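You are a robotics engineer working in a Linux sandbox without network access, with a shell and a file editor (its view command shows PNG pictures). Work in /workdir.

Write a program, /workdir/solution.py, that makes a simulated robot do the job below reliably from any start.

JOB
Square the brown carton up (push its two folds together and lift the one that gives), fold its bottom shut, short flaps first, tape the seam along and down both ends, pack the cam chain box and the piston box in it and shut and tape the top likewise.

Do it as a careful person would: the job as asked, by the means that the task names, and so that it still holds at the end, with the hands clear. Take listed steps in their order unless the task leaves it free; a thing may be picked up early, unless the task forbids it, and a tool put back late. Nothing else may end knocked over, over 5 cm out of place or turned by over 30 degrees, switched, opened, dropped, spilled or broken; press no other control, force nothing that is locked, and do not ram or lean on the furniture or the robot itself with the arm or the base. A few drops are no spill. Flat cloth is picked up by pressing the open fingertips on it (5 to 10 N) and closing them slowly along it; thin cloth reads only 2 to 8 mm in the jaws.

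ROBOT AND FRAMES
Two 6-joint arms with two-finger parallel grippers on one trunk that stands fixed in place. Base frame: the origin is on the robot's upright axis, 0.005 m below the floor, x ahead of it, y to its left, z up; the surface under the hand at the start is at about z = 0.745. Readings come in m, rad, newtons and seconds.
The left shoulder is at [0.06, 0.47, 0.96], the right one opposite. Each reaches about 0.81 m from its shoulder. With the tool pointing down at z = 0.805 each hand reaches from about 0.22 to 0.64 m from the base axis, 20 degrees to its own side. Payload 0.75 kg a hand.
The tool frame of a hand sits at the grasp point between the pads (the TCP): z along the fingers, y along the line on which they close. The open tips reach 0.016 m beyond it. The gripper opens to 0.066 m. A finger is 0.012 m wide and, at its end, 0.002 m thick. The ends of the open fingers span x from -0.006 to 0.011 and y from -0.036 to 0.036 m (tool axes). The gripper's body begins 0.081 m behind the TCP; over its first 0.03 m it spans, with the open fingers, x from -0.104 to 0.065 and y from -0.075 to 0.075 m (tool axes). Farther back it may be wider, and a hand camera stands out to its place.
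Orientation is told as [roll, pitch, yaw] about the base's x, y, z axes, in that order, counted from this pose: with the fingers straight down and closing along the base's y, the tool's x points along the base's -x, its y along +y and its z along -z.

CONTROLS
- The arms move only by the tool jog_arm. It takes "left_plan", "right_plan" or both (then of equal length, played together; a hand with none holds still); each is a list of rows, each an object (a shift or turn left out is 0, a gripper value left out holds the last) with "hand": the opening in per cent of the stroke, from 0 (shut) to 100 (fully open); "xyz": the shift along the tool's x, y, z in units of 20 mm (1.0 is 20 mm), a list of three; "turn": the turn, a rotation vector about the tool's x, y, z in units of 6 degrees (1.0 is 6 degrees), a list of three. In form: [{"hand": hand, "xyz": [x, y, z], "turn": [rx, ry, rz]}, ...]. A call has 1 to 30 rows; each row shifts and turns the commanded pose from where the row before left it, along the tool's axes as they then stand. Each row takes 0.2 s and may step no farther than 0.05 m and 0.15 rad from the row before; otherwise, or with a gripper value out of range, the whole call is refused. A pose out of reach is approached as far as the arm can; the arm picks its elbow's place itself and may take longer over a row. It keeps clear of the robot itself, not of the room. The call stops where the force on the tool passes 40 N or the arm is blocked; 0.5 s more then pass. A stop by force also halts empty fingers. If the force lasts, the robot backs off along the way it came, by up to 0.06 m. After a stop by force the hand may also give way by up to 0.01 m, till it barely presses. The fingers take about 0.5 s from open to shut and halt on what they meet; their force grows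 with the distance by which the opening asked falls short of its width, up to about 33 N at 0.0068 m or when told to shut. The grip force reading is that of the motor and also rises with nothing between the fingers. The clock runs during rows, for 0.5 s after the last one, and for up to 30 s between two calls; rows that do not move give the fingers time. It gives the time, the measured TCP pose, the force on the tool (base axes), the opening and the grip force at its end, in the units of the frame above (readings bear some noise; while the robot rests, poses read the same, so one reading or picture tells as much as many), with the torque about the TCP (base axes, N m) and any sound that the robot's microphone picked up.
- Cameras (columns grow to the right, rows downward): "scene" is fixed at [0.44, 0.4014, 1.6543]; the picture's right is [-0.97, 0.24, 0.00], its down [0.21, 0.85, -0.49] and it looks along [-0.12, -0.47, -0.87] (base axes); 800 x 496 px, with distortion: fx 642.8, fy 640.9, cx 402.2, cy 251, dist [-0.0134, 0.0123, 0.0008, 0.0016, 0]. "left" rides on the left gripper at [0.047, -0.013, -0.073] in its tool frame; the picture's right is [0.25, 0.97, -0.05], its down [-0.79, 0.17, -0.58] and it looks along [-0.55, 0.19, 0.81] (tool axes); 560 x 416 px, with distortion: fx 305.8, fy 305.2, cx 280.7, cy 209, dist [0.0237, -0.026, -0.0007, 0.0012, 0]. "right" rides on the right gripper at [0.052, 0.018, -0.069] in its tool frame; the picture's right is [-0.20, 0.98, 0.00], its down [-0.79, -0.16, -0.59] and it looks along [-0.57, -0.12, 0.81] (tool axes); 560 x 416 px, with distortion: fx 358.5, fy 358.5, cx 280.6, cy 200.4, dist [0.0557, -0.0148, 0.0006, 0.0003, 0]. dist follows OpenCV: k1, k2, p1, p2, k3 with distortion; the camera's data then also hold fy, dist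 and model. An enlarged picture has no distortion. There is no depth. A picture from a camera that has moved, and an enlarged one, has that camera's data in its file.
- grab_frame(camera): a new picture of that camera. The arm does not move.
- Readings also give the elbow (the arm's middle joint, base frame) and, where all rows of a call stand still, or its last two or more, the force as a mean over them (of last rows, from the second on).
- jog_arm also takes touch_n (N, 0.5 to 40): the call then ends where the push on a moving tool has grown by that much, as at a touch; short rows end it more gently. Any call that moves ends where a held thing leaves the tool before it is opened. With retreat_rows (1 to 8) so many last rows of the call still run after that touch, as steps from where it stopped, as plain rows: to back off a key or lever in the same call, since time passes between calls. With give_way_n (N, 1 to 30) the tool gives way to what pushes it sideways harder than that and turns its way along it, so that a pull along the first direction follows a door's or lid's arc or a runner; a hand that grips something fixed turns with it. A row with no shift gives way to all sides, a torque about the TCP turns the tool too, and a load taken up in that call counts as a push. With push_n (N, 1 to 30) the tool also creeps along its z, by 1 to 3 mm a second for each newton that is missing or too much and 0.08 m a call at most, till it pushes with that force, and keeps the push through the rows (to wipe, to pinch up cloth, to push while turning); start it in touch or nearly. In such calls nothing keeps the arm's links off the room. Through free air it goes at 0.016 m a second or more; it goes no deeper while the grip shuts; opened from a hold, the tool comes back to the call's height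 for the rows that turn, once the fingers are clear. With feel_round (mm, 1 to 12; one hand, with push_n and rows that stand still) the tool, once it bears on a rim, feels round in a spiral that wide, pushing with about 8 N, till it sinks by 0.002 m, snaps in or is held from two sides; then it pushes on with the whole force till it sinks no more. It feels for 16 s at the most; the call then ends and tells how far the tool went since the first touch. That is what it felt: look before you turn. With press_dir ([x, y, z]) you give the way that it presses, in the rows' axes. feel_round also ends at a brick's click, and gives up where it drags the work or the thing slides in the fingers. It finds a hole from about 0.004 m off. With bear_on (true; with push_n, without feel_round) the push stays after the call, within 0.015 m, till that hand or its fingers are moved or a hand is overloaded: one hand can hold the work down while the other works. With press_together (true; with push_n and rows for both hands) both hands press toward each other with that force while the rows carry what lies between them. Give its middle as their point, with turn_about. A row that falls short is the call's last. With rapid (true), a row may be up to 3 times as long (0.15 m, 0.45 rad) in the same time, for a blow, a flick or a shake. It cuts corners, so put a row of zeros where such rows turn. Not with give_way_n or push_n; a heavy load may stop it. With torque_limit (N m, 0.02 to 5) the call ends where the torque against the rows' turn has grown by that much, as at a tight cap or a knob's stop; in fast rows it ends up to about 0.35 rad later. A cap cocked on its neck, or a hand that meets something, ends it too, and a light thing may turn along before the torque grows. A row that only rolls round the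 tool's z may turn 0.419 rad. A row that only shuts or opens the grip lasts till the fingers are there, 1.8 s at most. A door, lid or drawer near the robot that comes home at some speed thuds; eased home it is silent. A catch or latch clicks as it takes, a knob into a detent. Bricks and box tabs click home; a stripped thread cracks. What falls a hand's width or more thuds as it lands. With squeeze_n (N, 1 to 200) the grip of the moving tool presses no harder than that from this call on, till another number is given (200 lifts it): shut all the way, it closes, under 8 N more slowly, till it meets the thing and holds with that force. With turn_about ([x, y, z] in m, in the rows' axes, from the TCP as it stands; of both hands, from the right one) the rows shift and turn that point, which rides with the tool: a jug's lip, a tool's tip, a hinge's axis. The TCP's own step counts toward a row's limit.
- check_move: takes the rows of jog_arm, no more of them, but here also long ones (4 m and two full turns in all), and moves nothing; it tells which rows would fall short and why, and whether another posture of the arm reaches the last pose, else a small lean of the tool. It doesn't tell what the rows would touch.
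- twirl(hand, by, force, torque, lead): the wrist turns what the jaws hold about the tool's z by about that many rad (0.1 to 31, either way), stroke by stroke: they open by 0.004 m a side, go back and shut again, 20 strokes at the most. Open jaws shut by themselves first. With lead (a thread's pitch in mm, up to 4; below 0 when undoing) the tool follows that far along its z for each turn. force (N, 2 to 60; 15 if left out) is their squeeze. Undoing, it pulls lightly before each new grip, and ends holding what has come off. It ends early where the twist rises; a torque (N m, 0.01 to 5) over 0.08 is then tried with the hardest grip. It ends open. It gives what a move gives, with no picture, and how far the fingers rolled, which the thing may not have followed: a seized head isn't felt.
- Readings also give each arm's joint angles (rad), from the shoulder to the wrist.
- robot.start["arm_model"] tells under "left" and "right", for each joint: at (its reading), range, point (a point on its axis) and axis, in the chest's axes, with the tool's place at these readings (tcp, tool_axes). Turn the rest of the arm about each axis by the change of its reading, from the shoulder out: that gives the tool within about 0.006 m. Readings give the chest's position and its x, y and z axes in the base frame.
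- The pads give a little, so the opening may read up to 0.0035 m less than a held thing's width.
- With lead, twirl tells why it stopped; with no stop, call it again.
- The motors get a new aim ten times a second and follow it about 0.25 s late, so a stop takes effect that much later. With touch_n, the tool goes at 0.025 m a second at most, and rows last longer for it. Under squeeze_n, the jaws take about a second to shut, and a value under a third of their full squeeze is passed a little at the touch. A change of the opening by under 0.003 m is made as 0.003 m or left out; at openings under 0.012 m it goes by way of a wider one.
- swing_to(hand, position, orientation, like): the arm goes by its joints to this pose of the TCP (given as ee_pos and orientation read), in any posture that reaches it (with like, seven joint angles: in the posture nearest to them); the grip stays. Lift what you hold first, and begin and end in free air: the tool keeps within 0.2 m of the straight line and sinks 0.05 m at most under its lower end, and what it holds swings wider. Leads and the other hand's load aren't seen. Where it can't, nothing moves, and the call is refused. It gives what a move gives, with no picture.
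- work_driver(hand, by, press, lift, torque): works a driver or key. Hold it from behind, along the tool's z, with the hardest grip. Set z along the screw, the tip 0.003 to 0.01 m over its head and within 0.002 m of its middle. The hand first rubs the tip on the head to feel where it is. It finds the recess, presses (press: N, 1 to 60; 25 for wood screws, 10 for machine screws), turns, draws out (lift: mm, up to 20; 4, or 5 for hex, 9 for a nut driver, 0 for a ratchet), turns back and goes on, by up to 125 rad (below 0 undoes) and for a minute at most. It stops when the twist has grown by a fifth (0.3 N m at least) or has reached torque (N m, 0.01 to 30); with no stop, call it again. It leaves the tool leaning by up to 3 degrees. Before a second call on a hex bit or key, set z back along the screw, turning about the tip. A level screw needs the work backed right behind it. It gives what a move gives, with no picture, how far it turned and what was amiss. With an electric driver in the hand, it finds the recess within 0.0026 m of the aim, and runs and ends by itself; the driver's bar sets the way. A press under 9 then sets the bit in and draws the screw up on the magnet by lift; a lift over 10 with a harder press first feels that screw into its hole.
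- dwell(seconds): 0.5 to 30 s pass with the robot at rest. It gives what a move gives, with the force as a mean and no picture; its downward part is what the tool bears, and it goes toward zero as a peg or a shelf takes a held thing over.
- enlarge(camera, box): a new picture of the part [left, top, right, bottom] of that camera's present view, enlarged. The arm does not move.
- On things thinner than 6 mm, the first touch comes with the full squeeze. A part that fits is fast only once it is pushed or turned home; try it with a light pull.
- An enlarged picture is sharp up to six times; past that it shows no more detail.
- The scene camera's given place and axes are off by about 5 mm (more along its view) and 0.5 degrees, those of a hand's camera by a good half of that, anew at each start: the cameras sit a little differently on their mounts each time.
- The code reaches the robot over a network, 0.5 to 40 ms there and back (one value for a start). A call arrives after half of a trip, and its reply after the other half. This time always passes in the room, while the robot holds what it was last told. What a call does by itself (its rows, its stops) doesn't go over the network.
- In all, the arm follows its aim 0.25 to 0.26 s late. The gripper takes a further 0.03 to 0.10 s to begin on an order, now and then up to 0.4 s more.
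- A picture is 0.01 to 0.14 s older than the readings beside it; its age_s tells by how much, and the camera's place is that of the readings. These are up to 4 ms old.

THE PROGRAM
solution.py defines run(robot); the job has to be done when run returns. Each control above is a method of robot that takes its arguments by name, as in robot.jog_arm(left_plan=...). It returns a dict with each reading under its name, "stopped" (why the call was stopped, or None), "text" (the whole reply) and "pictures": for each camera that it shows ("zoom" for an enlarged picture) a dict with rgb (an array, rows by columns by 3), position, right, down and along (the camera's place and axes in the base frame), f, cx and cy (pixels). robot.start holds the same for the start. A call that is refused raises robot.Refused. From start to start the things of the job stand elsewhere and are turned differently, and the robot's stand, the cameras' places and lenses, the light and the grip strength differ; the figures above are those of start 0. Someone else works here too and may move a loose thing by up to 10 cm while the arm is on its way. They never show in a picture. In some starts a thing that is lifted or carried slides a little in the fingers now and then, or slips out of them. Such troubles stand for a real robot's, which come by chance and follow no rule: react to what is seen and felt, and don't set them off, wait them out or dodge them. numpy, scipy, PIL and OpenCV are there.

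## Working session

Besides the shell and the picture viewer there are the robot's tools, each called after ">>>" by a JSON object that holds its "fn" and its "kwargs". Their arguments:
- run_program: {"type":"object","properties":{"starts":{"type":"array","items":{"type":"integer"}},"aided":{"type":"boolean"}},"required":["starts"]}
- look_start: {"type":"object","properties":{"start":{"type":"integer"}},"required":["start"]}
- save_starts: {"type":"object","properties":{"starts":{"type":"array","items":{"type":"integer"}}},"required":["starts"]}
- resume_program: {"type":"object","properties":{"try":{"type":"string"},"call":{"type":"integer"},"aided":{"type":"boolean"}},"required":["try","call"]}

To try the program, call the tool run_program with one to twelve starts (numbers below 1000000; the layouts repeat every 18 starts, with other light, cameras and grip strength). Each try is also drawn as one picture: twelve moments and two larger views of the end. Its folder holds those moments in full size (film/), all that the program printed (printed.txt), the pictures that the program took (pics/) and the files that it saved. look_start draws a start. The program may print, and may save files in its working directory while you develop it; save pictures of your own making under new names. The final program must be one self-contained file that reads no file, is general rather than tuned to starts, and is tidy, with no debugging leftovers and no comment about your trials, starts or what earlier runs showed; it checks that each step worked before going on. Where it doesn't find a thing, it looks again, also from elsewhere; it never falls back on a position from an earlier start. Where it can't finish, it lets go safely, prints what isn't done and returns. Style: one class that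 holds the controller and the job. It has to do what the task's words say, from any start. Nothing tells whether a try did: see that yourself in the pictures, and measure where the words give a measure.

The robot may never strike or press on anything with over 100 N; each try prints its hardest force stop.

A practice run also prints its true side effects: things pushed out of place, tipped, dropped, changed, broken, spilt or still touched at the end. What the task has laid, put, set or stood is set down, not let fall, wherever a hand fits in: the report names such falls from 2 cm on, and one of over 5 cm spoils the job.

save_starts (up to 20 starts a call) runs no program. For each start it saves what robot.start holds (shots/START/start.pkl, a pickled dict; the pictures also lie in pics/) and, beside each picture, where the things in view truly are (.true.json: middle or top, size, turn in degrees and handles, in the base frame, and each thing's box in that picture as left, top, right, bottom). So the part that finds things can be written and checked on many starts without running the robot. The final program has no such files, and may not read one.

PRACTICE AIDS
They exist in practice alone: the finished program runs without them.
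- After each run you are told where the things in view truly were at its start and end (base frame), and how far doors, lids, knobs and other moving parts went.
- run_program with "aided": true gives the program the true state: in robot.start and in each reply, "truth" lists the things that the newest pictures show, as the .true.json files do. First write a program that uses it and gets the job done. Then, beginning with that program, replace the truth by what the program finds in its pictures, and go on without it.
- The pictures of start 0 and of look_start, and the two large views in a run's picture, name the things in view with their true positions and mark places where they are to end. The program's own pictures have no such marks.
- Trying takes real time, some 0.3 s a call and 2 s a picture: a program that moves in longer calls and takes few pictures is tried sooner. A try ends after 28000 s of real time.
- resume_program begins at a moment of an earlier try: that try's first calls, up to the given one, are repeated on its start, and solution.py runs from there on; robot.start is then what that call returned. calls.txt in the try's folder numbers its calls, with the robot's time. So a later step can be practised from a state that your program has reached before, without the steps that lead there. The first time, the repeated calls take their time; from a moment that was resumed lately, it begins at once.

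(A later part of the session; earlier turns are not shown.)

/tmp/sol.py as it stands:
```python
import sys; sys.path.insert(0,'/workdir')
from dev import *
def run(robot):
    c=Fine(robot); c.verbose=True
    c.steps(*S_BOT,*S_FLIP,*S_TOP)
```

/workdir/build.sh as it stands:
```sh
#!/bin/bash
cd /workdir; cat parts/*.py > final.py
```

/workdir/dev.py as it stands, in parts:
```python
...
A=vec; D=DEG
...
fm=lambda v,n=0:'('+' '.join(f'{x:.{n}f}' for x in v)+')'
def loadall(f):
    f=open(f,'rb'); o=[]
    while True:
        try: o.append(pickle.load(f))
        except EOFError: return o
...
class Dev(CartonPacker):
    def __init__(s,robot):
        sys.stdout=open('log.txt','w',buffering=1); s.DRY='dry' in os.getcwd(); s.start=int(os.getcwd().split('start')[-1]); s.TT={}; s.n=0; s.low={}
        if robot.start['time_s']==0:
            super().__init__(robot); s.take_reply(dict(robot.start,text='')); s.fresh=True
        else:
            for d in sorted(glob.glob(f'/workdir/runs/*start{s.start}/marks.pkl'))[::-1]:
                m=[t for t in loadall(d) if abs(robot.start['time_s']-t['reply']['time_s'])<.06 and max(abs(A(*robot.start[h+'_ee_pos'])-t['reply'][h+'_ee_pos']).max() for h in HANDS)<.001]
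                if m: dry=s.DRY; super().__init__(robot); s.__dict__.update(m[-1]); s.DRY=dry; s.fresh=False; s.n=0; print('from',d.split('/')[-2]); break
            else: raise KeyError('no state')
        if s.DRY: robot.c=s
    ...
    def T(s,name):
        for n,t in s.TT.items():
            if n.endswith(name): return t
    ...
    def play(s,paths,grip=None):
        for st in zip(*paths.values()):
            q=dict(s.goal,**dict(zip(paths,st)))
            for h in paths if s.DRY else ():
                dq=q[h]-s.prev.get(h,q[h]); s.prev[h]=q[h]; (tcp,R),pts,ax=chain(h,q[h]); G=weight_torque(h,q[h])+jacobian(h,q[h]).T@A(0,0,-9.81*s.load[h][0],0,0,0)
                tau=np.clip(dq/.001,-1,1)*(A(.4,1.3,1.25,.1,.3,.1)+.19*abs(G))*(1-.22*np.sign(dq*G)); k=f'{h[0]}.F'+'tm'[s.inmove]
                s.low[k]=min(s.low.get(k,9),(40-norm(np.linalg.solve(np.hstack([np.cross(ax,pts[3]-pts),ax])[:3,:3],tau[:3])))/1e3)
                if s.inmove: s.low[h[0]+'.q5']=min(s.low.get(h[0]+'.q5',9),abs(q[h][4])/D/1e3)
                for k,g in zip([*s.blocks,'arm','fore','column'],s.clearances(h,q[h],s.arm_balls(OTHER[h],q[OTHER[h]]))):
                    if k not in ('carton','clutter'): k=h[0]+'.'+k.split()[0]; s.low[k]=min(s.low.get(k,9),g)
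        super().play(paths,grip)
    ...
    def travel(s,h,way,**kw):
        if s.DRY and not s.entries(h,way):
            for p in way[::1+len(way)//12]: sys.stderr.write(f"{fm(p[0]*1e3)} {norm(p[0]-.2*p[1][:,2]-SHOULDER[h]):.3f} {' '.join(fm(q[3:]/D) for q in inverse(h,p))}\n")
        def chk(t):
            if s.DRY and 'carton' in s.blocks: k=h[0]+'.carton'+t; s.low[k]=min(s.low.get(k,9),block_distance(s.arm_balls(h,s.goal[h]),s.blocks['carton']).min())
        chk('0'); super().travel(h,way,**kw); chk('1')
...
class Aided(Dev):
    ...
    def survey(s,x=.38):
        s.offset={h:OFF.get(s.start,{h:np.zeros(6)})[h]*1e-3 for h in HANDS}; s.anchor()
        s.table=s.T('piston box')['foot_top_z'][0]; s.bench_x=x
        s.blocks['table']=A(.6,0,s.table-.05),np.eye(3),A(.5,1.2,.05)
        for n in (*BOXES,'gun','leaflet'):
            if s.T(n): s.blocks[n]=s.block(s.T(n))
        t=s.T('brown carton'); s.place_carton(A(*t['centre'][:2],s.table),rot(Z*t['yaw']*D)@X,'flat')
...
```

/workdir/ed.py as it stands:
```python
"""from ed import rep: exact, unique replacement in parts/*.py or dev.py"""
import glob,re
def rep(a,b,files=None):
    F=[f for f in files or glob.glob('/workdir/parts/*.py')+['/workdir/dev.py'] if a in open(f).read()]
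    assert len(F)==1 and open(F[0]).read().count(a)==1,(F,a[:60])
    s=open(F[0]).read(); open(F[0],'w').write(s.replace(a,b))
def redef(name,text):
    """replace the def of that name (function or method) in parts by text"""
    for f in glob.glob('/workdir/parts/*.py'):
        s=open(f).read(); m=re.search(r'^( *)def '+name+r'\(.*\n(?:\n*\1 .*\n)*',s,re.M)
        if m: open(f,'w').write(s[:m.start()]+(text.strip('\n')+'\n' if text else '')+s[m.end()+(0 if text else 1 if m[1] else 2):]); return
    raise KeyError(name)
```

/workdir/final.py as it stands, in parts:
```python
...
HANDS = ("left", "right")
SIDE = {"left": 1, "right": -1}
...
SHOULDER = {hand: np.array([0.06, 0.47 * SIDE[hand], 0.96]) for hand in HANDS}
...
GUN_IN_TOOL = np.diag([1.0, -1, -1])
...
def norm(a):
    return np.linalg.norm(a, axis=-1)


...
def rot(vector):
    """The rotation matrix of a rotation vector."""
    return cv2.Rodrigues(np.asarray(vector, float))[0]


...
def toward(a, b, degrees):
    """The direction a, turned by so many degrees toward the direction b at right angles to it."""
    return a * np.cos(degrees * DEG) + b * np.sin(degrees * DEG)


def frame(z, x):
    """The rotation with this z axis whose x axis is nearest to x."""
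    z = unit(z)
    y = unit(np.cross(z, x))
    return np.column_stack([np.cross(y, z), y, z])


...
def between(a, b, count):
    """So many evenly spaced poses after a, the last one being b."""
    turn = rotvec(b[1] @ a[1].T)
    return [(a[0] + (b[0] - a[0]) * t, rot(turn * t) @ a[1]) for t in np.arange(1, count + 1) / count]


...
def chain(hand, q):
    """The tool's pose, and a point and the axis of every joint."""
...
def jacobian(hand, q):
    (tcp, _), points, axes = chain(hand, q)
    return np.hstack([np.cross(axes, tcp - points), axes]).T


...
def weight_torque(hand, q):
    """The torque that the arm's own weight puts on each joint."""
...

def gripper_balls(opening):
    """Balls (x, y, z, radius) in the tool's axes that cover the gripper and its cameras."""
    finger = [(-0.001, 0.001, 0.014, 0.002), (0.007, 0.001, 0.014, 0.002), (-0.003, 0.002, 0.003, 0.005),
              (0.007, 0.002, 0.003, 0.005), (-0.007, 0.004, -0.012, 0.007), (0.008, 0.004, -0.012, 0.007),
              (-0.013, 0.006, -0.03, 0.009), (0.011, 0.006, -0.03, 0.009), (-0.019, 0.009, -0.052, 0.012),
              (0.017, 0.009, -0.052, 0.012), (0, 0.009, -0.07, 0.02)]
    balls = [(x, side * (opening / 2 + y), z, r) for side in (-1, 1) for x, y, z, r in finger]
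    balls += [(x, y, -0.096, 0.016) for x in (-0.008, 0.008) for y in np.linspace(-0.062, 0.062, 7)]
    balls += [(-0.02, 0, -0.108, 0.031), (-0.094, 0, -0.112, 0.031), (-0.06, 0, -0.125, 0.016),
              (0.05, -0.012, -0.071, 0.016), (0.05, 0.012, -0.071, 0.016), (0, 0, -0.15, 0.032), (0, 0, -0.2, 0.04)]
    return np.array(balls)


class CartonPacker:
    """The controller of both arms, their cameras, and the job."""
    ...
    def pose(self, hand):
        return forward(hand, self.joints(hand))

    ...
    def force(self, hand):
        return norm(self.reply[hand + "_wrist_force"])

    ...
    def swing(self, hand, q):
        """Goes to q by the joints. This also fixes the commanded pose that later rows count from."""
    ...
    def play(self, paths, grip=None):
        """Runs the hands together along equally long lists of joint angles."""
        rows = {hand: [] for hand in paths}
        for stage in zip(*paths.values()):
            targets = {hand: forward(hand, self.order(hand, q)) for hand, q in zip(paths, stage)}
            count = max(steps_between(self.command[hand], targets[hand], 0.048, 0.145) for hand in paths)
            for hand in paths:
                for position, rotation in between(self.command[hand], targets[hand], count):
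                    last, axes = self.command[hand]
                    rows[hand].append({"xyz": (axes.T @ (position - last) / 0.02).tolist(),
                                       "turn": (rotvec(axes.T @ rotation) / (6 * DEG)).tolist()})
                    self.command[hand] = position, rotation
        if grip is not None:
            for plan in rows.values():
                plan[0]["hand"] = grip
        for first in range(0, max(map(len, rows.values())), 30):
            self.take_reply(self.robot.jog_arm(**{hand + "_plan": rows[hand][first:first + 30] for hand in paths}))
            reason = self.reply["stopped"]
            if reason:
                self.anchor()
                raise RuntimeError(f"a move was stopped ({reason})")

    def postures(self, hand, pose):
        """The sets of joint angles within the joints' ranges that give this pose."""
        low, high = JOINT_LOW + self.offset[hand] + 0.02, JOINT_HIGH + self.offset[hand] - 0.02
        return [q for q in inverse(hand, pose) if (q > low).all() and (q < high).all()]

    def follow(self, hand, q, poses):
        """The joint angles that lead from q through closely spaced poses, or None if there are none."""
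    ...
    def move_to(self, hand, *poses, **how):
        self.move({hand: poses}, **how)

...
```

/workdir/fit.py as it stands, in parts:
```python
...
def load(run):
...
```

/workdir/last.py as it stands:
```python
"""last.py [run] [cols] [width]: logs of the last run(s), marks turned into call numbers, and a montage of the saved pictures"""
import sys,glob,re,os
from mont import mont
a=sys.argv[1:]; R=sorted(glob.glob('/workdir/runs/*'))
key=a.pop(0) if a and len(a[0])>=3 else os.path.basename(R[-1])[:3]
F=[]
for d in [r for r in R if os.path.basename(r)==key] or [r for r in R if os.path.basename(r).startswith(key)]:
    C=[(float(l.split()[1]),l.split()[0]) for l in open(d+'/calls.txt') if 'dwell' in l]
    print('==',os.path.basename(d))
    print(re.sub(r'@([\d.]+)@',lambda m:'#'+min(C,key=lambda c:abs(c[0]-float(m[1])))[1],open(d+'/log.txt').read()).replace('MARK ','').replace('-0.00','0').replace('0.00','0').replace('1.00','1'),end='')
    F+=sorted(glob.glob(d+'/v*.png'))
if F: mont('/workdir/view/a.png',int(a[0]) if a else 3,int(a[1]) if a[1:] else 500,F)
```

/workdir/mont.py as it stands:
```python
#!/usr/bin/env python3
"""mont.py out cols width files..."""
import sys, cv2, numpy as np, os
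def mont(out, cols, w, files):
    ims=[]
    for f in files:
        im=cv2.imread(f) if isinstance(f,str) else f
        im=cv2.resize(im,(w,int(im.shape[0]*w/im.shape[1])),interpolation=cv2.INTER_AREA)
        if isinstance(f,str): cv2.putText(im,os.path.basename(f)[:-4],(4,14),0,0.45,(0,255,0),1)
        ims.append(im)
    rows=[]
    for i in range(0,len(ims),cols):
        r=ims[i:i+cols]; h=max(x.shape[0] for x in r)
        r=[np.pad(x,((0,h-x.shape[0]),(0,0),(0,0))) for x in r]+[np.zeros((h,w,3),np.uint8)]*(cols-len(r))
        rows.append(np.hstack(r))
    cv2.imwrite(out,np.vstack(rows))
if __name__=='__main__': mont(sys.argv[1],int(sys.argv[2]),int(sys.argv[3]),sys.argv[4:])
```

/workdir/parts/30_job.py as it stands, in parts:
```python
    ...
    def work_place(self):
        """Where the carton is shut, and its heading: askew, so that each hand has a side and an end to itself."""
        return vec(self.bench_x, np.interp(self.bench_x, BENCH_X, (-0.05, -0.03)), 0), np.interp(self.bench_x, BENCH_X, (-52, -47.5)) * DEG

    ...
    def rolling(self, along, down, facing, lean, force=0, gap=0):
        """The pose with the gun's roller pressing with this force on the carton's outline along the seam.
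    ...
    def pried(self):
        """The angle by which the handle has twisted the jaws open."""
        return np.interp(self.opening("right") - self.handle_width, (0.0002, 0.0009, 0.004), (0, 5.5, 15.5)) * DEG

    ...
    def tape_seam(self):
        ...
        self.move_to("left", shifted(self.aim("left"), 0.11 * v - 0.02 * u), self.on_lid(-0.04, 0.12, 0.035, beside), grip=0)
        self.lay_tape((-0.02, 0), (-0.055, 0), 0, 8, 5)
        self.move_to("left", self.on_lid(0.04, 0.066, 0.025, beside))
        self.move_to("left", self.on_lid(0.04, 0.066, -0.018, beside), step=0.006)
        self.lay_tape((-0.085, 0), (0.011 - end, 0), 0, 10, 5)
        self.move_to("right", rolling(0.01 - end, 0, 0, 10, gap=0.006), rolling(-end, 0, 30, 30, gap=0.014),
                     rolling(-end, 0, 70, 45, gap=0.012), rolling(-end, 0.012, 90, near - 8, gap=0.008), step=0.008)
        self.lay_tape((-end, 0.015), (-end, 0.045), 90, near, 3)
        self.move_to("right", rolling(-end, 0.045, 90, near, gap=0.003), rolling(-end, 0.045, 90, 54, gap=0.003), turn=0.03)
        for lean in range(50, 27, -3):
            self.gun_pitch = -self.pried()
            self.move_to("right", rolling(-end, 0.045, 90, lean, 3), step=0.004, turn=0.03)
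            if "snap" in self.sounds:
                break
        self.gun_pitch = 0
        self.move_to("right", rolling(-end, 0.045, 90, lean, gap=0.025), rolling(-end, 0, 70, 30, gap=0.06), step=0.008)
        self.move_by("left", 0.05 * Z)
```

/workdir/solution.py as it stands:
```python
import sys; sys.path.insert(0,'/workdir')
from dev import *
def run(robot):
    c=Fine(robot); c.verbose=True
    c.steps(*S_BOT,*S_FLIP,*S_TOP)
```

>>> {"fn": "resume_program", "kwargs": {"try": "056_start14", "call": 271, "aided": true}}

```text
start 14: the program crashed; ended at 803 s after 0 calls; force stops 0; side effects: parts carton back top is still touched; parts carton front top is still touched; carton gun is still touched; picture: runs/058_start14/film.png
truly, at the start (base frame, m): brown carton middle [0.39, -0.14, 0.749], turned -87.0 degrees; cam chain box middle [0.37, 0.198, 0.761], turned -102.0 degrees; brown carton inside top [0.346, -0.142, 0.836], turned -87.0 degrees; piston box middle [0.479, 0.224, 0.773], turned -32.0 degrees; brown carton left wall middle [0.389, -0.105, 0.756], turned to 2.0 degrees (shut 90.0, open 0.0); brown carton left bottom flap middle [0.299, -0.109, 0.756], turned to 0.0 degrees (shut 90.0, open 0.0); brown carton front bottom flap middle [0.297, -0.145, 0.749], turned to 0.0 degrees (shut 90.0, open 0.0); brown carton left top flap middle [0.479, -0.101, 0.756], turned to 0.0 degrees (shut 90.0, open 0.0); brown carton front top flap middle [0.484, -0.136, 0.749], turned to 0.0 degrees (shut 90.0, open 0.0); brown carton back wall middle [0.398, -0.31, 0.759], turned to 178.0 degrees (shut 90.0, open 0.0); brown carton back bottom flap middle [0.305, -0.314, 0.759], turned to 0.0 degrees (shut 90.0, open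 0.0); brown carton back top flap middle [0.492, -0.306, 0.759], turned to 0.0 degrees (shut 90.0, open 0.0); brown carton right wall middle [0.4, -0.345, 0.752], turned to 2.0 degrees (shut 90.0, open 0.0); brown carton right bottom flap middle [0.31, -0.349, 0.752], turned to -0.0 degrees (shut 90.0, open 0.0); brown carton right top flap middle [0.49, -0.341, 0.752], turned to -0.0 degrees (shut 90.0, open 0.0); red tape gun middle [0.438, -0.503, 0.776], turned -14.0 degrees
truly, at the end (base frame, m): brown carton middle [0.445, 0.025, 0.8], turned -51.0 degrees; brown carton left top flap middle [0.331, 0.029, 0.845], turned to 92.0 degrees (shut 90.0, open 0.0); brown carton left wall middle [0.302, 0.061, 0.8], turned to 87.8 degrees (shut 90.0, open 0.0); red tape gun middle [0.524, -0.578, 0.977], turned -61.0 degrees; brown carton front top flap middle [0.411, -0.003, 0.85], turned to 90.3 degrees (shut 90.0, open 0.0); brown carton back top flap middle [0.348, -0.063, 0.85], turned to 90.3 degrees (shut 90.0, open 0.0); brown carton back wall middle [0.315, -0.09, 0.8], turned to 92.2 degrees (shut 90.0, open 0.0); brown carton right top flap middle [0.428, -0.094, 0.846], turned to 90.4 degrees (shut 90.0, open 0.0); brown carton right wall middle [0.457, -0.127, 0.8], turned to 87.8 degrees (shut 90.0, open 0.0); blue work t-shirt middle [0.591, -0.744, 0.793], its own corners (two of the hem, then the upper outer ends) [[0.542, -0.839, 0.749], [0.563, -0.809, 0.749], [0.624, -0.843, 0.778], [0.61, -0.842, 0.751]], the middle of its top edge [0.616, -0.688, 0.827], 12% lying open
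truly, parts that move: brown carton left wall turns from 90 (shut) to 0 (open) degrees: 2 at the start, 2 to 87.9 on the way, 87.8 at the end; brown carton left bottom flap turns from 90 (shut) to 0 (open) degrees: 0 at the start, 0 to 89.9 on the way, 89.7 at the end; brown carton front bottom flap turns from 90 (shut) to 0 (open) degrees: 0 at the start, 0 to 90.1 on the way, 90 at the end; brown carton left top flap turns from 90 (shut) to 0 (open) degrees: 0 at the start, 0 to 150.8 on the way, 92 at the end; brown carton front top flap turns from 90 (shut) to 0 (open) degrees: 0 at the start, -1.2 to 90.3 on the way, 90.3 at the end; brown carton back wall turns from 90 (shut) to 0 (open) degrees: 178 at the start, 92.2 to 178 on the way, 92.2 at the end; brown carton back bottom flap turns from 90 (shut) to 0 (open) degrees: 0 at the start, 0 to 90.2 on the way, 90 at the end; brown carton back top flap turns from 90 (shut) to 0 (open) degrees: 0 at the start, 0 to 90.3 on the way, 90.3 at the end
Traceback (most recent call last):
  File "solution.py", line 4, in run
    c=Fine(robot); c.verbose=True
  File "/workdir/dev.py", line 28, in __init__
    else: raise KeyError('no state')
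          ^^^^^^^^^^^^^^^^^^^^^^^^^^
KeyError: 'no state'
```

```bash
cd /workdir && python3 last.py 058 3 520 | sed -n '24,60p'
```

```text
(no output)
```

View /workdir/view/a.png

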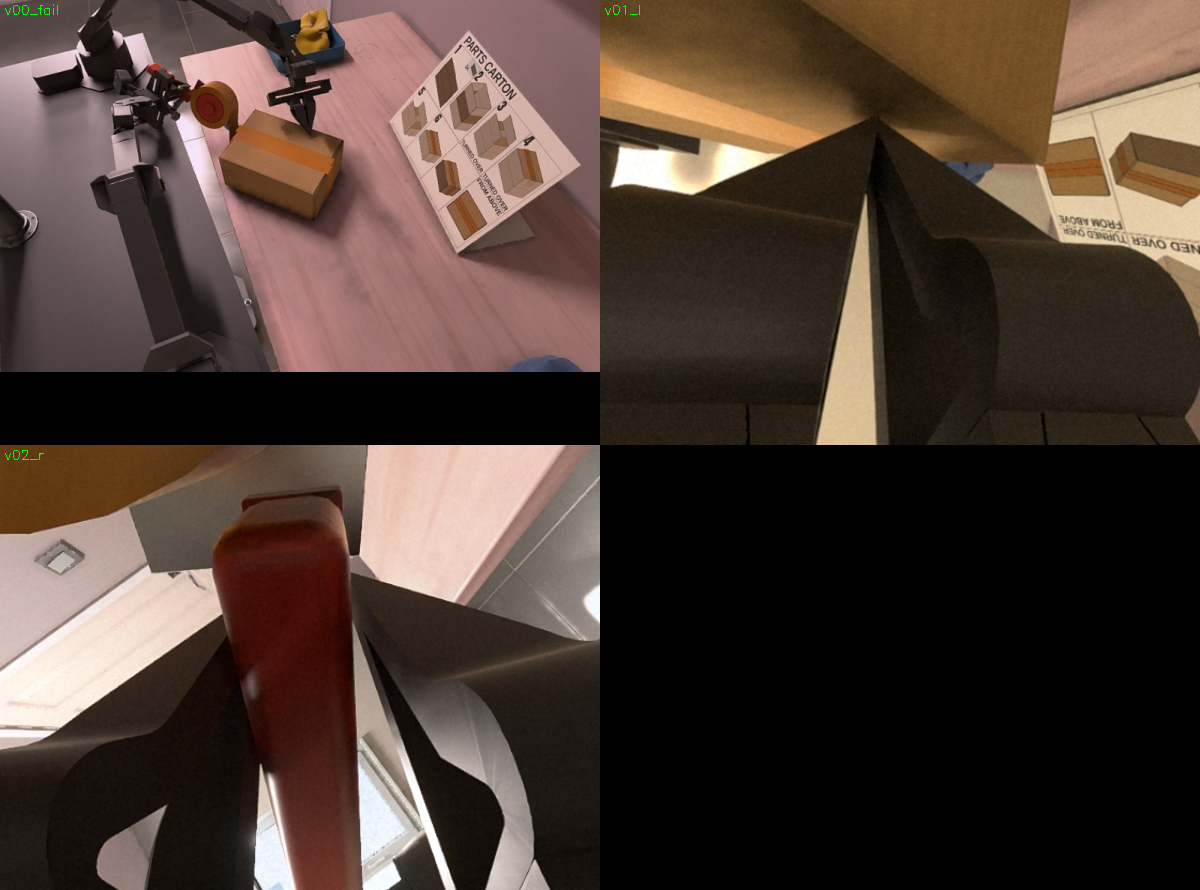

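```bash
cd /workdir && sed -i "s/t\['reply'\]\['time_s'\])<.06 and/t['reply']['time_s'])<1.5 and/; s/for h in HANDS)<.001\]/for h in HANDS)<.006]/" dev.py && grep -c "<1.5 and" dev.py
```

```text
1
```

>>> {"fn": "resume_program", "kwargs": {"try": "056_start14", "call": 271, "aided": true}}

```text
start 14: the program ran to its end; ended at 870 s after 37 calls; force stops 1, the hardest at 40 N; side effects: parts carton front top is still touched; carton gun is still touched; picture: runs/059_start14/film.png
truly, at the start (base frame, m): brown carton middle [0.39, -0.14, 0.749], turned -87.0 degrees; cam chain box middle [0.37, 0.198, 0.761], turned -102.0 degrees; brown carton inside top [0.346, -0.142, 0.836], turned -87.0 degrees; piston box middle [0.479, 0.224, 0.773], turned -32.0 degrees; brown carton left wall middle [0.389, -0.105, 0.756], turned to 2.0 degrees (shut 90.0, open 0.0); brown carton left bottom flap middle [0.299, -0.109, 0.756], turned to 0.0 degrees (shut 90.0, open 0.0); brown carton front bottom flap middle [0.297, -0.145, 0.749], turned to 0.0 degrees (shut 90.0, open 0.0); brown carton left top flap middle [0.479, -0.101, 0.756], turned to 0.0 degrees (shut 90.0, open 0.0); brown carton front top flap middle [0.484, -0.136, 0.749], turned to 0.0 degrees (shut 90.0, open 0.0); brown carton back wall middle [0.398, -0.31, 0.759], turned to 178.0 degrees (shut 90.0, open 0.0); brown carton back bottom flap middle [0.305, -0.314, 0.759], turned to 0.0 degrees (shut 90.0, open 0.0); brown carton back top flap middle [0.492, -0.306, 0.759], turned to 0.0 degrees (shut 90.0, open 0.0); brown carton right wall middle [0.4, -0.345, 0.752], turned to 2.0 degrees (shut 90.0, open 0.0); brown carton right bottom flap middle [0.31, -0.349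, 0.752], turned to -0.0 degrees (shut 90.0, open 0.0); brown carton right top flap middle [0.49, -0.341, 0.752], turned to -0.0 degrees (shut 90.0, open 0.0); red tape gun middle [0.438, -0.503, 0.776], turned -14.0 degrees
truly, at the end (base frame, m): brown carton middle [0.445, 0.025, 0.8], turned -51.0 degrees; brown carton front top flap middle [0.411, -0.002, 0.85], turned to 90.3 degrees (shut 90.0, open 0.0); red tape gun middle [0.242, 0.163, 0.892], turned -57.0 degrees; brown carton right top flap middle [0.428, -0.094, 0.846], turned to 90.7 degrees (shut 90.0, open 0.0); brown carton back top flap middle [0.348, -0.063, 0.85], turned to 90.3 degrees (shut 90.0, open 0.0); brown carton right wall middle [0.457, -0.127, 0.8], turned to 87.8 degrees (shut 90.0, open 0.0); brown carton left top flap middle [0.331, 0.029, 0.845], turned to 92.0 degrees (shut 90.0, open 0.0); brown carton back wall middle [0.315, -0.09, 0.8], turned to 92.2 degrees (shut 90.0, open 0.0); brown carton left wall middle [0.302, 0.061, 0.8], turned to 87.8 degrees (shut 90.0, open 0.0); carton leaflet middle [0.775, -0.204, 0.88], turned -101.0 degrees
truly, parts that move: brown carton left wall turns from 90 (shut) to 0 (open) degrees: 2 at the start, 2 to 87.9 on the way, 87.8 at the end; brown carton left bottom flap turns from 90 (shut) to 0 (open) degrees: 0 at the start, 0 to 0 on the way, 0 at the end; brown carton front bottom flap turns from 90 (shut) to 0 (open) degrees: 0 at the start, 0 to 0 on the way, 0 at the end; brown carton left top flap turns from 90 (shut) to 0 (open) degrees: 0 at the start, 0 to 92 on the way, 92 at the end; brown carton front top flap turns from 90 (shut) to 0 (open) degrees: 0 at the start, 0 to 90.3 on the way, 90.3 at the end; brown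 carton back wall turns from 90 (shut) to 0 (open) degrees: 178 at the start, 92.1 to 178 on the way, 92.2 at the end; brown carton back bottom flap turns from 90 (shut) to 0 (open) degrees: 0 at the start, 0 to 0 on the way, 0 at the end; brown carton back top flap turns from 90 (shut) to 0 (open) degrees: 0 at the start, 0 to 90.4 on the way, 90.3 at the end
```

```bash
cd /workdir && python3 last.py 059 3 520 | sed -n '24,60p'
```

```text
   50 (-87 3 11) b10 d-0.1 x56 s2 T-0.06 o21.8   r(-2 1 22)11N  
   51 (-110 3 10) b11 d0.3 x56 s2 T-0.20 o21.8   r(-0 1 22)15N  r
   52 (-152 0 -11) b51 d-0.2 x54 s2 T0.25 o21.8   r(-3 -1 0)28N  
   53 (-151 -1 -13) b52 d0.1 x54 s2 T0.29 o21.8   r(-3 -1 -0)29N  
   54 (-137 3 -14) b64 d-0.9 x54 s2 T0.65 o21.8   r(-7 -3 3)26N t[92 91 90 90] 
   55 (-137 3 -15) b64 d-1.3 x53 s2 T0.90 o21.8   r(-9 -4 3)26N  
   56 (-137 4 -17) b64 d-2.5 x54 s2 T0.80 o22.1   r(-10 -3 5)26N  r
   57 (-137 3 -19) b64 d-4.4 x54 s2 T0.97 o22.6   r(-11 -5 6)18N  
   58 (-136 -5 -50) b65 d-7.9 x55 s4 T0.85 o23.4   r(-12 -8 3)8N  rr
FAIL tape_seam a move was stopped (stopped in row 4 (right hand): the force on the tool passed its limit at 40 N (the readings are from after the stop); the commanded pose is now the measured one) [768, 348, 66, 345, 142, 64, 312]
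   l(0 -0 0)2N r(-0 -0 0)8N  
```

View /workdir/view/a.png

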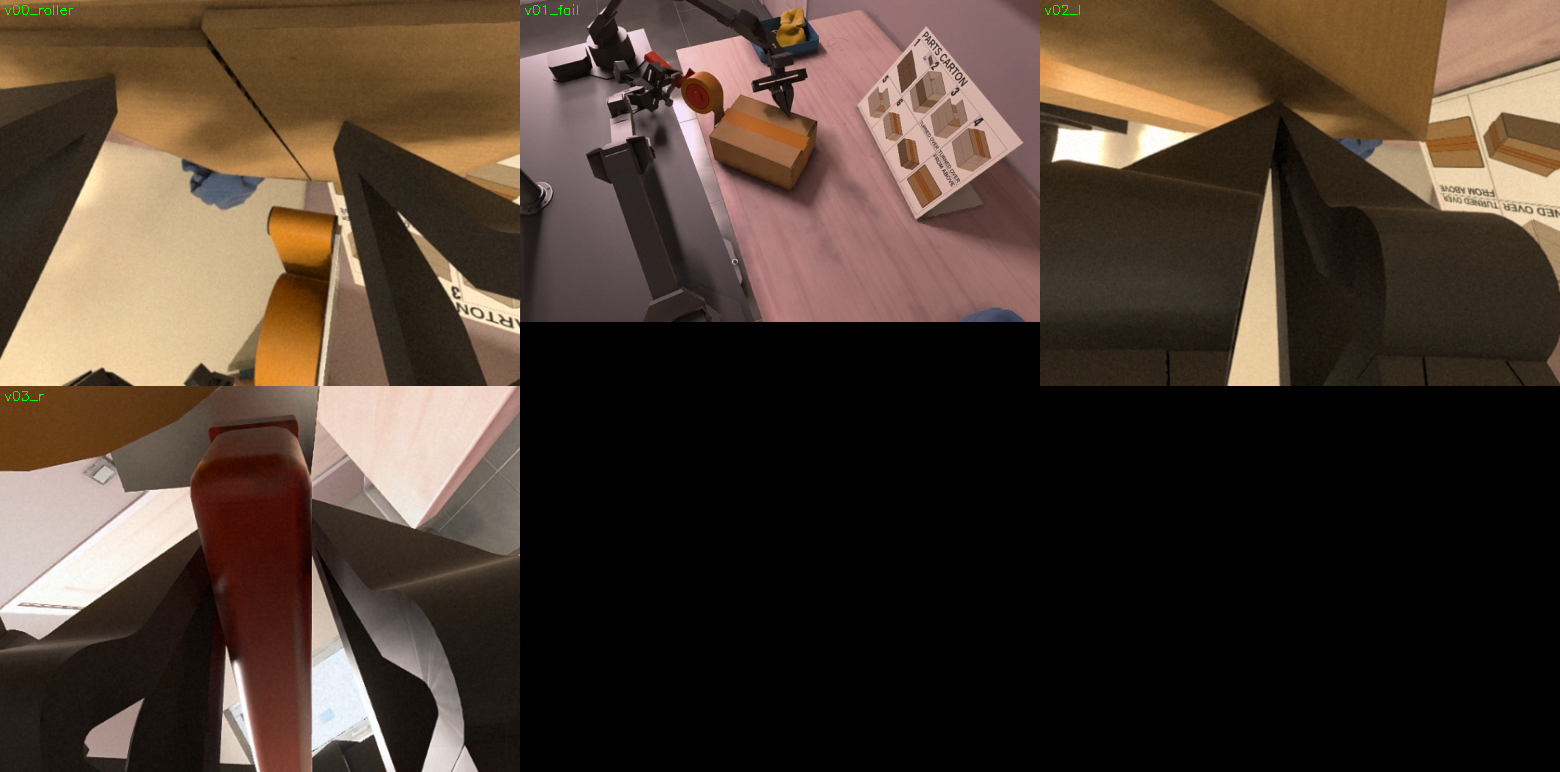

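```bash
cd /workdir && python3 - <<'E'
from ed import *
rep('''        for stage in zip(*paths.values()):
            targets = {hand: forward''','''        for stage in by_turns(np.array([[self.goal[hand], *path] for hand, path in paths.items()]).swapaxes(0, 1)):
            targets = {hand: forward''')
rep('''def gripper_balls(opening):''','''def by_turns(stages):
    """The stages (hands by joints) after the first, with shoulder and elbow taking turns to draw a stretched arm in.

    Moved together there, their friction alone reads as nearly the force that stops the arm.
    """
    for a, b in zip(stages, stages[1:]):
        drawn = (a[:, 2] < 1.3) & (b[:, 2] > a[:, 2] + 0.001) & (b[:, 1] < a[:, 1])
        if not drawn.any():
            yield b
            continue
        steps = np.linspace(a, b, int((b - a)[drawn, 2].max() / 0.035) + 2)
        for before, after in zip(steps, steps[1:]):
            lifted = after.copy()
            lifted[drawn, 1:3] = np.c_[after[drawn, 1], before[drawn, 2]] - 0.002
            yield from (lifted, lifted, after, after)


def gripper_balls(opening):''')
rep('''        self.move_to("right", rolling(-end, 0.045, 90, near, gap=0.003), rolling(-end, 0.045, 90, 54, gap=0.003), turn=0.03)
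        for lean in range(50, 27, -3):''','''        self.gun_pitch = 0
        self.move_to("right", rolling(-end, 0.045, 90, near - 8, gap=0.006), rolling(-end, 0.045, 90, 46, gap=0.006), turn=0.04)
        for lean in range(44, 25, -3):''')
rep("""                s.low[k]=min(s.low.get(k,9),(40""","""                if dq[2]<0 or q[h][2]>1.3: s.low[k]=min(s.low.get(k,9),(40""")
E
python3 dry.py 056 271
```

```text
 tape_seam  r.arm:5 r.Fm:7; put_gun_back  r.table:-19 r.gun:-26;dry ok
```

>>> {"fn": "resume_program", "kwargs": {"try": "056_start14", "call": 271, "aided": true}}

```text
start 14: the program ran to its end; ended at 873 s after 37 calls; force stops 1, the hardest at 40 N; side effects: parts carton front top is still touched; carton gun is still touched; picture: runs/060_start14/film.png
truly, at the start (base frame, m): brown carton middle [0.39, -0.14, 0.749], turned -87.0 degrees; cam chain box middle [0.37, 0.198, 0.761], turned -102.0 degrees; brown carton inside top [0.346, -0.142, 0.836], turned -87.0 degrees; piston box middle [0.479, 0.224, 0.773], turned -32.0 degrees; brown carton left wall middle [0.389, -0.105, 0.756], turned to 2.0 degrees (shut 90.0, open 0.0); brown carton left bottom flap middle [0.299, -0.109, 0.756], turned to 0.0 degrees (shut 90.0, open 0.0); brown carton front bottom flap middle [0.297, -0.145, 0.749], turned to 0.0 degrees (shut 90.0, open 0.0); brown carton left top flap middle [0.479, -0.101, 0.756], turned to 0.0 degrees (shut 90.0, open 0.0); brown carton front top flap middle [0.484, -0.136, 0.749], turned to 0.0 degrees (shut 90.0, open 0.0); brown carton back wall middle [0.398, -0.31, 0.759], turned to 178.0 degrees (shut 90.0, open 0.0); brown carton back bottom flap middle [0.305, -0.314, 0.759],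 turned to 0.0 degrees (shut 90.0, open 0.0); brown carton back top flap middle [0.492, -0.306, 0.759], turned to 0.0 degrees (shut 90.0, open 0.0); brown carton right wall middle [0.4, -0.345, 0.752], turned to 2.0 degrees (shut 90.0, open 0.0); brown carton right bottom flap middle [0.31, -0.349, 0.752], turned to -0.0 degrees (shut 90.0, open 0.0); brown carton right top flap middle [0.49, -0.341, 0.752], turned to -0.0 degrees (shut 90.0, open 0.0); red tape gun middle [0.438, -0.503, 0.776], turned -14.0 degrees
truly, at the end (base frame, m): brown carton middle [0.445, 0.025, 0.8], turned -51.0 degrees; brown carton front top flap middle [0.411, -0.002, 0.85], turned to 90.3 degrees (shut 90.0, open 0.0); red tape gun middle [0.252, 0.16, 0.884], turned -56.0 degrees; brown carton right top flap middle [0.428, -0.094, 0.846], turned to 90.5 degrees (shut 90.0, open 0.0); brown carton back top flap middle [0.348, -0.063, 0.85], turned to 90.3 degrees (shut 90.0, open 0.0); brown carton right wall middle [0.457, -0.127, 0.8], turned to 87.8 degrees (shut 90.0, open 0.0); brown carton left top flap middle [0.331, 0.029, 0.845], turned to 92.0 degrees (shut 90.0, open 0.0); brown carton back wall middle [0.315, -0.09, 0.8], turned to 92.2 degrees (shut 90.0, open 0.0); brown carton left wall middle [0.302, 0.061, 0.8], turned to 87.8 degrees (shut 90.0, open 0.0); carton leaflet middle [0.775, -0.204, 0.88], turned -101.0 degrees
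truly, parts that move: brown carton left wall turns from 90 (shut) to 0 (open) degrees: 2 at the start, 2 to 87.9 on the way, 87.8 at the end; brown carton left bottom flap turns from 90 (shut) to 0 (open) degrees: 0 at the start, 0 to 0 on the way, 0 at the end; brown carton front bottom flap turns from 90 (shut) to 0 (open) degrees: 0 at the start, 0 to 0 on the way, 0 at the end; brown carton left top flap turns from 90 (shut) to 0 (open) degrees: 0 at the start, 0 to 92 on the way, 92 at the end; brown carton front top flap turns from 90 (shut) to 0 (open) degrees: 0 at the start, 0 to 90.3 on the way, 90.3 at the end; brown carton back wall turns from 90 (shut) to 0 (open) degrees: 178 at the start, 92.2 to 178 on the way, 92.2 at the end; brown carton back bottom flap turns from 90 (shut) to 0 (open) degrees: 0 at the start, 0 to 0 on the way, 0 at the end; brown carton back top flap turns from 90 (shut) to 0 (open) degrees: 0 at the start, 0 to 90.4 on the way, 90.3 at the end
```

```bash
cd /workdir && python3 last.py 060 3 520 | sed -n '26,60p'
```

```text
   52 (-152 0 -10) b51 d-0.2 x54 s2 T0.26 o21.8   r(-3 -1 -0)28N  
   53 (-152 -1 -15) b52 d-0.3 x54 s2 T0.32 o21.8   r(-3 -1 -1)28N  
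   54 (-137 3 -15) b64 d-0.9 x54 s2 T0.69 o21.8   r(-7 -3 1)28N t[92 91 90 90] 
   55 (-137 2 -16) b64 d-1.6 x54 s2 T0.91 o21.8   r(-8 -4 3)22N  
   56 (-138 3 -20) b64 d-3.2 x54 s2 T0.74 o22.1   r(-9 -4 3)27N  r
   57 (-138 3 -21) b64 d-4.9 x55 s2 T1.01 o22.6   r(-11 -5 5)10N  
   58 (-136 -5 -51) b66 d-7.5 x56 s3 T0.91 o23.4   r(-13 -7 1)3N  rr
FAIL tape_seam a move was stopped (stopped in row 17 (right hand): the force on the tool passed its limit at 40 N (the readings are from after the stop); the commanded pose is now the measured one) [786, 365, 66, 362, 142, 64, 329]
   l(0 -0 -0)5N r(-0 -0 -0)11N t[92 90 90 90] snaprr
```

View /workdir/view/a.png

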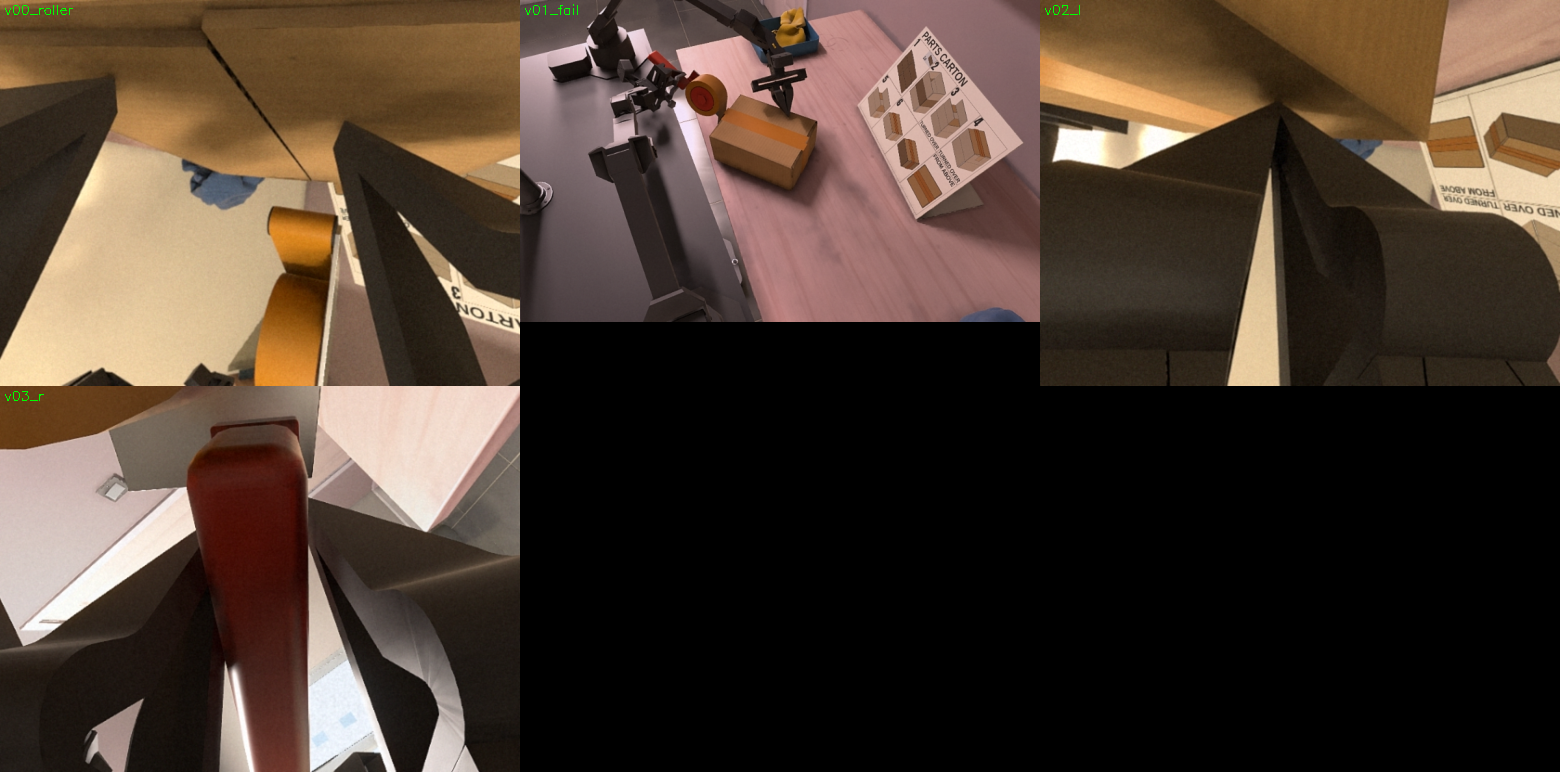

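```bash
cd /workdir && cat > /tmp/t.py <<'E'
import sys; sys.path.insert(0,'/workdir')
from dev import *
m=loadall('/workdir/runs/056_start14/marks.pkl')[-1]
class Rb: start=m['reply']
s=CartonPacker(Rb); s.__dict__.update(m)
s.gun_in_hand=A(.056,-.016,-.006),GUN_IN_TOOL
for a in [(-.1235,.045,90,72,3),(-.1235,.045,90,60,0,.006),(-.1235,.045,90,52,0,.006),(-.1235,.045,90,46,0,.006),(-.1235,.045,90,35,3)]:
    p=s.rolling(*a); q=[q for q in s.postures('right',p) if q[4]<0][0]; (tcp,R),pts,ax=chain('right',q)
    Jw=np.hstack([np.cross(ax,pts[3]-pts),ax]).T; Mi=np.linalg.inv(Jw.T)[:3]
    G=weight_torque('right',q)+jacobian('right',q).T@A(0,0,-2.6,0,0,0)
    print(a,fm(q/D),f'r{norm(pts[3]-SHOULDER["right"]):.3f}',fm(G,1),fm(norm(Mi.T),1))
E
python3 /tmp/t.py; cp solution.py /tmp/sol.py; cat > solution.py <<'E'
import sys; sys.path.insert(0,'/workdir')
from dev import *
zig=final.by_turns
def plain(st): return st[1:]
def zig3(st):
    for i,x in enumerate(zig(st)):
        yield x
        if i%2: yield x
def run(robot):
    c=Aided(robot); c.survey(); c.blocks={}
    for h in HANDS:
        d=rot(Z*-SIDE[h]*20*D)@X; P=lambda r:(SHOULDER[h]+r*toward(d,Z,12)+.2*toward(d,-Z,10)*0+.2*np.cross(Z,d)*SIDE[h],frame(np.cross(Z,d)*SIDE[h],-Z))
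        c.travel(h,[P(.45),P(.59)])
        for name,f,step in (('fast',plain,.02),('slow',plain,.002),('zig',zig,.02),('zig3',zig3,.02))[:4 if h=='right' else 0]:
            o=[]
            for r in (.52,.535,.55,.565,.58,.59):
                try:
                    final.by_turns=plain; w='out'; c.move_to(h,P(r),step=.01); a=c.force(h)
                    final.by_turns=f; w='in'; c.move_to(h,P(r-.02),step=step); o.append(f'{r}:{a:.0f}/{c.force(h):.0f}')
                except RuntimeError as e: o.append(f'{r}:STOP {w} '+str(e)[31:38]+fm((c.pose(h)[0]-P(r)[0])*1e3)); break
            print(name,*o); final.by_turns=zig
            for k in range(5):
                try: c.move_to(h,P(.5)); break
                except RuntimeError: print('again')
        final.by_turns=zig; c.move_to(h,P(.58),step=.01); q=c.follow(h,c.goal[h],between(P(.58),P(.45),8))[-1]; print('swing',c.swing(h,q),c.reply['stopped'],c.reply['time_s'])
E
python3 dry.py 14
```

```text
(-0.1235, 0.045, 90, 72, 3) (91 61 52 88 -51 -145) r0.567 (0.0 11.2 4.7 0.8 0.4 -0.1) (1.8 5.0 9.4 4.2 1.6 6.5)
(-0.1235, 0.045, 90, 60, 0, 0.006) (90 55 57 88 -49 -133) r0.559 (0.0 11.0 4.8 0.8 0.3 -0.1) (1.8 4.6 8.6 4.2 1.7 6.2)
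(-0.1235, 0.045, 90, 52, 0, 0.006) (88 50 62 87 -47 -124) r0.548 (0.0 10.8 4.8 0.8 0.4 -0.1) (1.8 4.2 7.7 4.1 1.7 5.9)
(-0.1235, 0.045, 90, 46, 0, 0.006) (87 47 66 86 -46 -117) r0.539 (0.0 10.6 4.8 0.8 0.4 -0.1) (1.9 4.0 7.2 4.0 1.7 5.7)
(-0.1235, 0.045, 90, 35, 3) (83 40 75 82 -44 -105) r0.516 (0.0 10.1 4.8 0.7 0.5 -0.1) (2.0 3.7 6.3 4.0 1.8 5.4)
dry ok
```

>>> {"fn": "run_program", "kwargs": {"starts": [14], "aided": true}}

```text
start 14: the program ran to its end; ended at 201 s after 70 calls; force stops 0; side effects: none; picture: runs/061_start14/film.png
truly, at the start (base frame, m): brown carton middle [0.39, -0.14, 0.749], turned -87.0 degrees; cam chain box middle [0.37, 0.198, 0.761], turned -102.0 degrees; brown carton inside top [0.346, -0.142, 0.836], turned -87.0 degrees; piston box middle [0.479, 0.224, 0.773], turned -32.0 degrees; brown carton left wall middle [0.389, -0.105, 0.756], turned to 2.0 degrees (shut 90.0, open 0.0); brown carton left bottom flap middle [0.299, -0.109, 0.756], turned to 0.0 degrees (shut 90.0, open 0.0); brown carton front bottom flap middle [0.297, -0.145, 0.749], turned to 0.0 degrees (shut 90.0, open 0.0); brown carton left top flap middle [0.479, -0.101, 0.756], turned to 0.0 degrees (shut 90.0, open 0.0); brown carton front top flap middle [0.484, -0.136, 0.749], turned to 0.0 degrees (shut 90.0, open 0.0); brown carton back wall middle [0.398, -0.31, 0.759], turned to 178.0 degrees (shut 90.0, open 0.0); brown carton back bottom flap middle [0.305, -0.314, 0.759], turned to 0.0 degrees (shut 90.0, open 0.0); brown carton back top flap middle [0.492, -0.306, 0.759], turned to 0.0 degrees (shut 90.0, open 0.0); brown carton right wall middle [0.4, -0.345, 0.752], turned to 2.0 degrees (shut 90.0, open 0.0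); brown carton right bottom flap middle [0.31, -0.349, 0.752], turned to -0.0 degrees (shut 90.0, open 0.0); brown carton right top flap middle [0.49, -0.341, 0.752], turned to -0.0 degrees (shut 90.0, open 0.0); red tape gun middle [0.438, -0.503, 0.776], turned -14.0 degrees
truly, at the end (base frame, m): brown carton middle [0.39, -0.14, 0.749], turned -87.0 degrees; cam chain box middle [0.37, 0.198, 0.761], turned -102.0 degrees; piston box middle [0.479, 0.224, 0.773], turned -32.0 degrees; red tape gun middle [0.438, -0.503, 0.776], turned -14.0 degrees; yellow towel middle [0.662, 0.424, 0.778], its own corners [[0.629, 0.42, 0.752], [0.57, 0.352, 0.765], [0.588, 0.388, 0.792], [0.749, 0.529, 0.768]], 21% lying open; blue towel tub middle [0.64, 0.424, 0.775], turned -94.0 degrees; brown carton right top flap middle [0.49, -0.341, 0.752], turned to -0.0 degrees (shut 90.0, open 0.0); blue work t-shirt middle [0.591, -0.744, 0.793], its own corners (two of the hem, then the upper outer ends) [[0.542, -0.839, 0.749], [0.563, -0.809, 0.749], [0.625, -0.843, 0.778], [0.61, -0.841, 0.751]], the middle of its top edge [0.616, -0.687, 0.826], 12% lying open; brown carton back top flap middle [0.492, -0.306, 0.759], turned to 0.0 degrees (shut 90.0, open 0.0); brown carton right wall middle [0.4, -0.345, 0.752], turned to 2.0 degrees (shut 90.0, open 0.0); brown carton back wall middle [0.398, -0.31, 0.759], turned to 178.0 degrees (shut 90.0, open 0.0); brown carton right bottom flap middle [0.31, -0.349, 0.752], turned to -0.0 degrees (shut 90.0, open 0.0); brown carton back bottom flap middle [0.305, -0.314, 0.759], turned to 0.0 degrees (shut 90.0, open 0.0); carton leaflet middle [0.775, -0.204, 0.88], turned -101.0 degrees
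truly, parts that move: brown carton left wall turns from 90 (shut) to 0 (open) degrees: 2 at the start, 2 to 2 on the way, 2 at the end; brown carton left bottom flap turns from 90 (shut) to 0 (open) degrees: 0 at the start, 0 to 0 on the way, 0 at the end; brown carton front bottom flap turns from 90 (shut) to 0 (open) degrees: 0 at the start, 0 to 0 on the way, 0 at the end; brown carton left top flap turns from 90 (shut) to 0 (open) degrees: 0 at the start, 0 to 0 on the way, 0 at the end; brown carton front top flap turns from 90 (shut) to 0 (open) degrees: 0 at the start, 0 to 0 on the way, 0 at the end; brown carton back wall turns from 90 (shut) to 0 (open) degrees: 178 at the start, 178 to 178 on the way, 178 at the end; brown carton back bottom flap turns from 90 (shut) to 0 (open) degrees: 0 at the start, 0 to 0 on the way, 0 at the end; brown carton back top flap turns from 90 (shut) to 0 (open) degrees: 0 at the start, 0 to 0 on the way, 0 at the end
```

```bash
cd /workdir && python3 last.py
```

```text
== 061_start14
swing True None 11.3
fast 0.52:19/20 0.535:21/21 0.55:23/22 0.565:25/24 0.58:27/26 0.59:30/29
slow 0.52:19/21 0.535:21/22 0.55:21/23 0.565:25/26 0.58:27/28 0.59:31/31
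zig 0.52:19/4 0.535:20/5 0.55:23/6 0.565:25/6 0.58:28/6 0.59:30/6
zig3 0.52:20/5 0.535:21/6 0.55:23/5 0.565:24/6 0.58:29/5 0.59:30/5
swing True None 201.3
```

```bash
cd /workdir && cp /tmp/sol.py solution.py && python3 - <<'E'
from ed import *
rep('''        for stage in by_turns(np.array([[self.goal[hand], *path] for hand, path in paths.items()]).swapaxes(0, 1)):
''','''        if list(paths) == ["right"] and self.load["right"][0]:
            paths = {"right": by_turns([self.goal["right"], *paths["right"]])}
        for stage in zip(*paths.values()):
''')
redef('by_turns','''
def by_turns(path):
    """The joint angles after the first, with shoulder and elbow taking turns where a stretched arm is drawn in.

    Moved together there under a load, their friction alone reads as the force that stops the arm.
    """
    slack = vec(0, 0.002, 0.002, 0, 0, 0)
    for a, b in zip(path, path[1:]):
        if a[2] > 1.25 or b[2] < a[2] + 0.001 or b[1] > a[1]:
            yield b
            continue
        steps = np.linspace(a, b, int((b - a)[2] / 0.035) + 2)
        for before, after in zip(steps, steps[1:]):
            lifted = np.where(np.arange(6) == 2, before, after)
            yield from (before - slack, lifted - slack, lifted - slack, lifted, after, after)
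''')
rep('''        self.gun_pitch = 0
        self.move_to("right", rolling(-end, 0.045, 90, near - 8, gap=0.006), rolling(-end, 0.045, 90, 46, gap=0.006), turn=0.04)
''','''        self.move_to("right", rolling(-end, 0.04, 90, near - 4, gap=0.012), turn=0.05)
        self.gun_pitch = -self.pried()
        self.move_to("right", rolling(-end, 0.045, 90, 42, gap=0.006), turn=0.05)
''')
rep("range(44, 25, -3)","range(40, 24, -3)")
rep("(-0.05, -0.03)), 0), np.interp(self.bench_x, BENCH_X, (-52, -47.5))","(-0.055, -0.05)), 0), np.interp(self.bench_x, BENCH_X, (-51.5, -46.5))")
E
python3 dry.py 056 271
```

```text
 tape_seam  r.arm:4 r.Fm:7; put_gun_back  r.table:-19 r.gun:-26;dry ok
```

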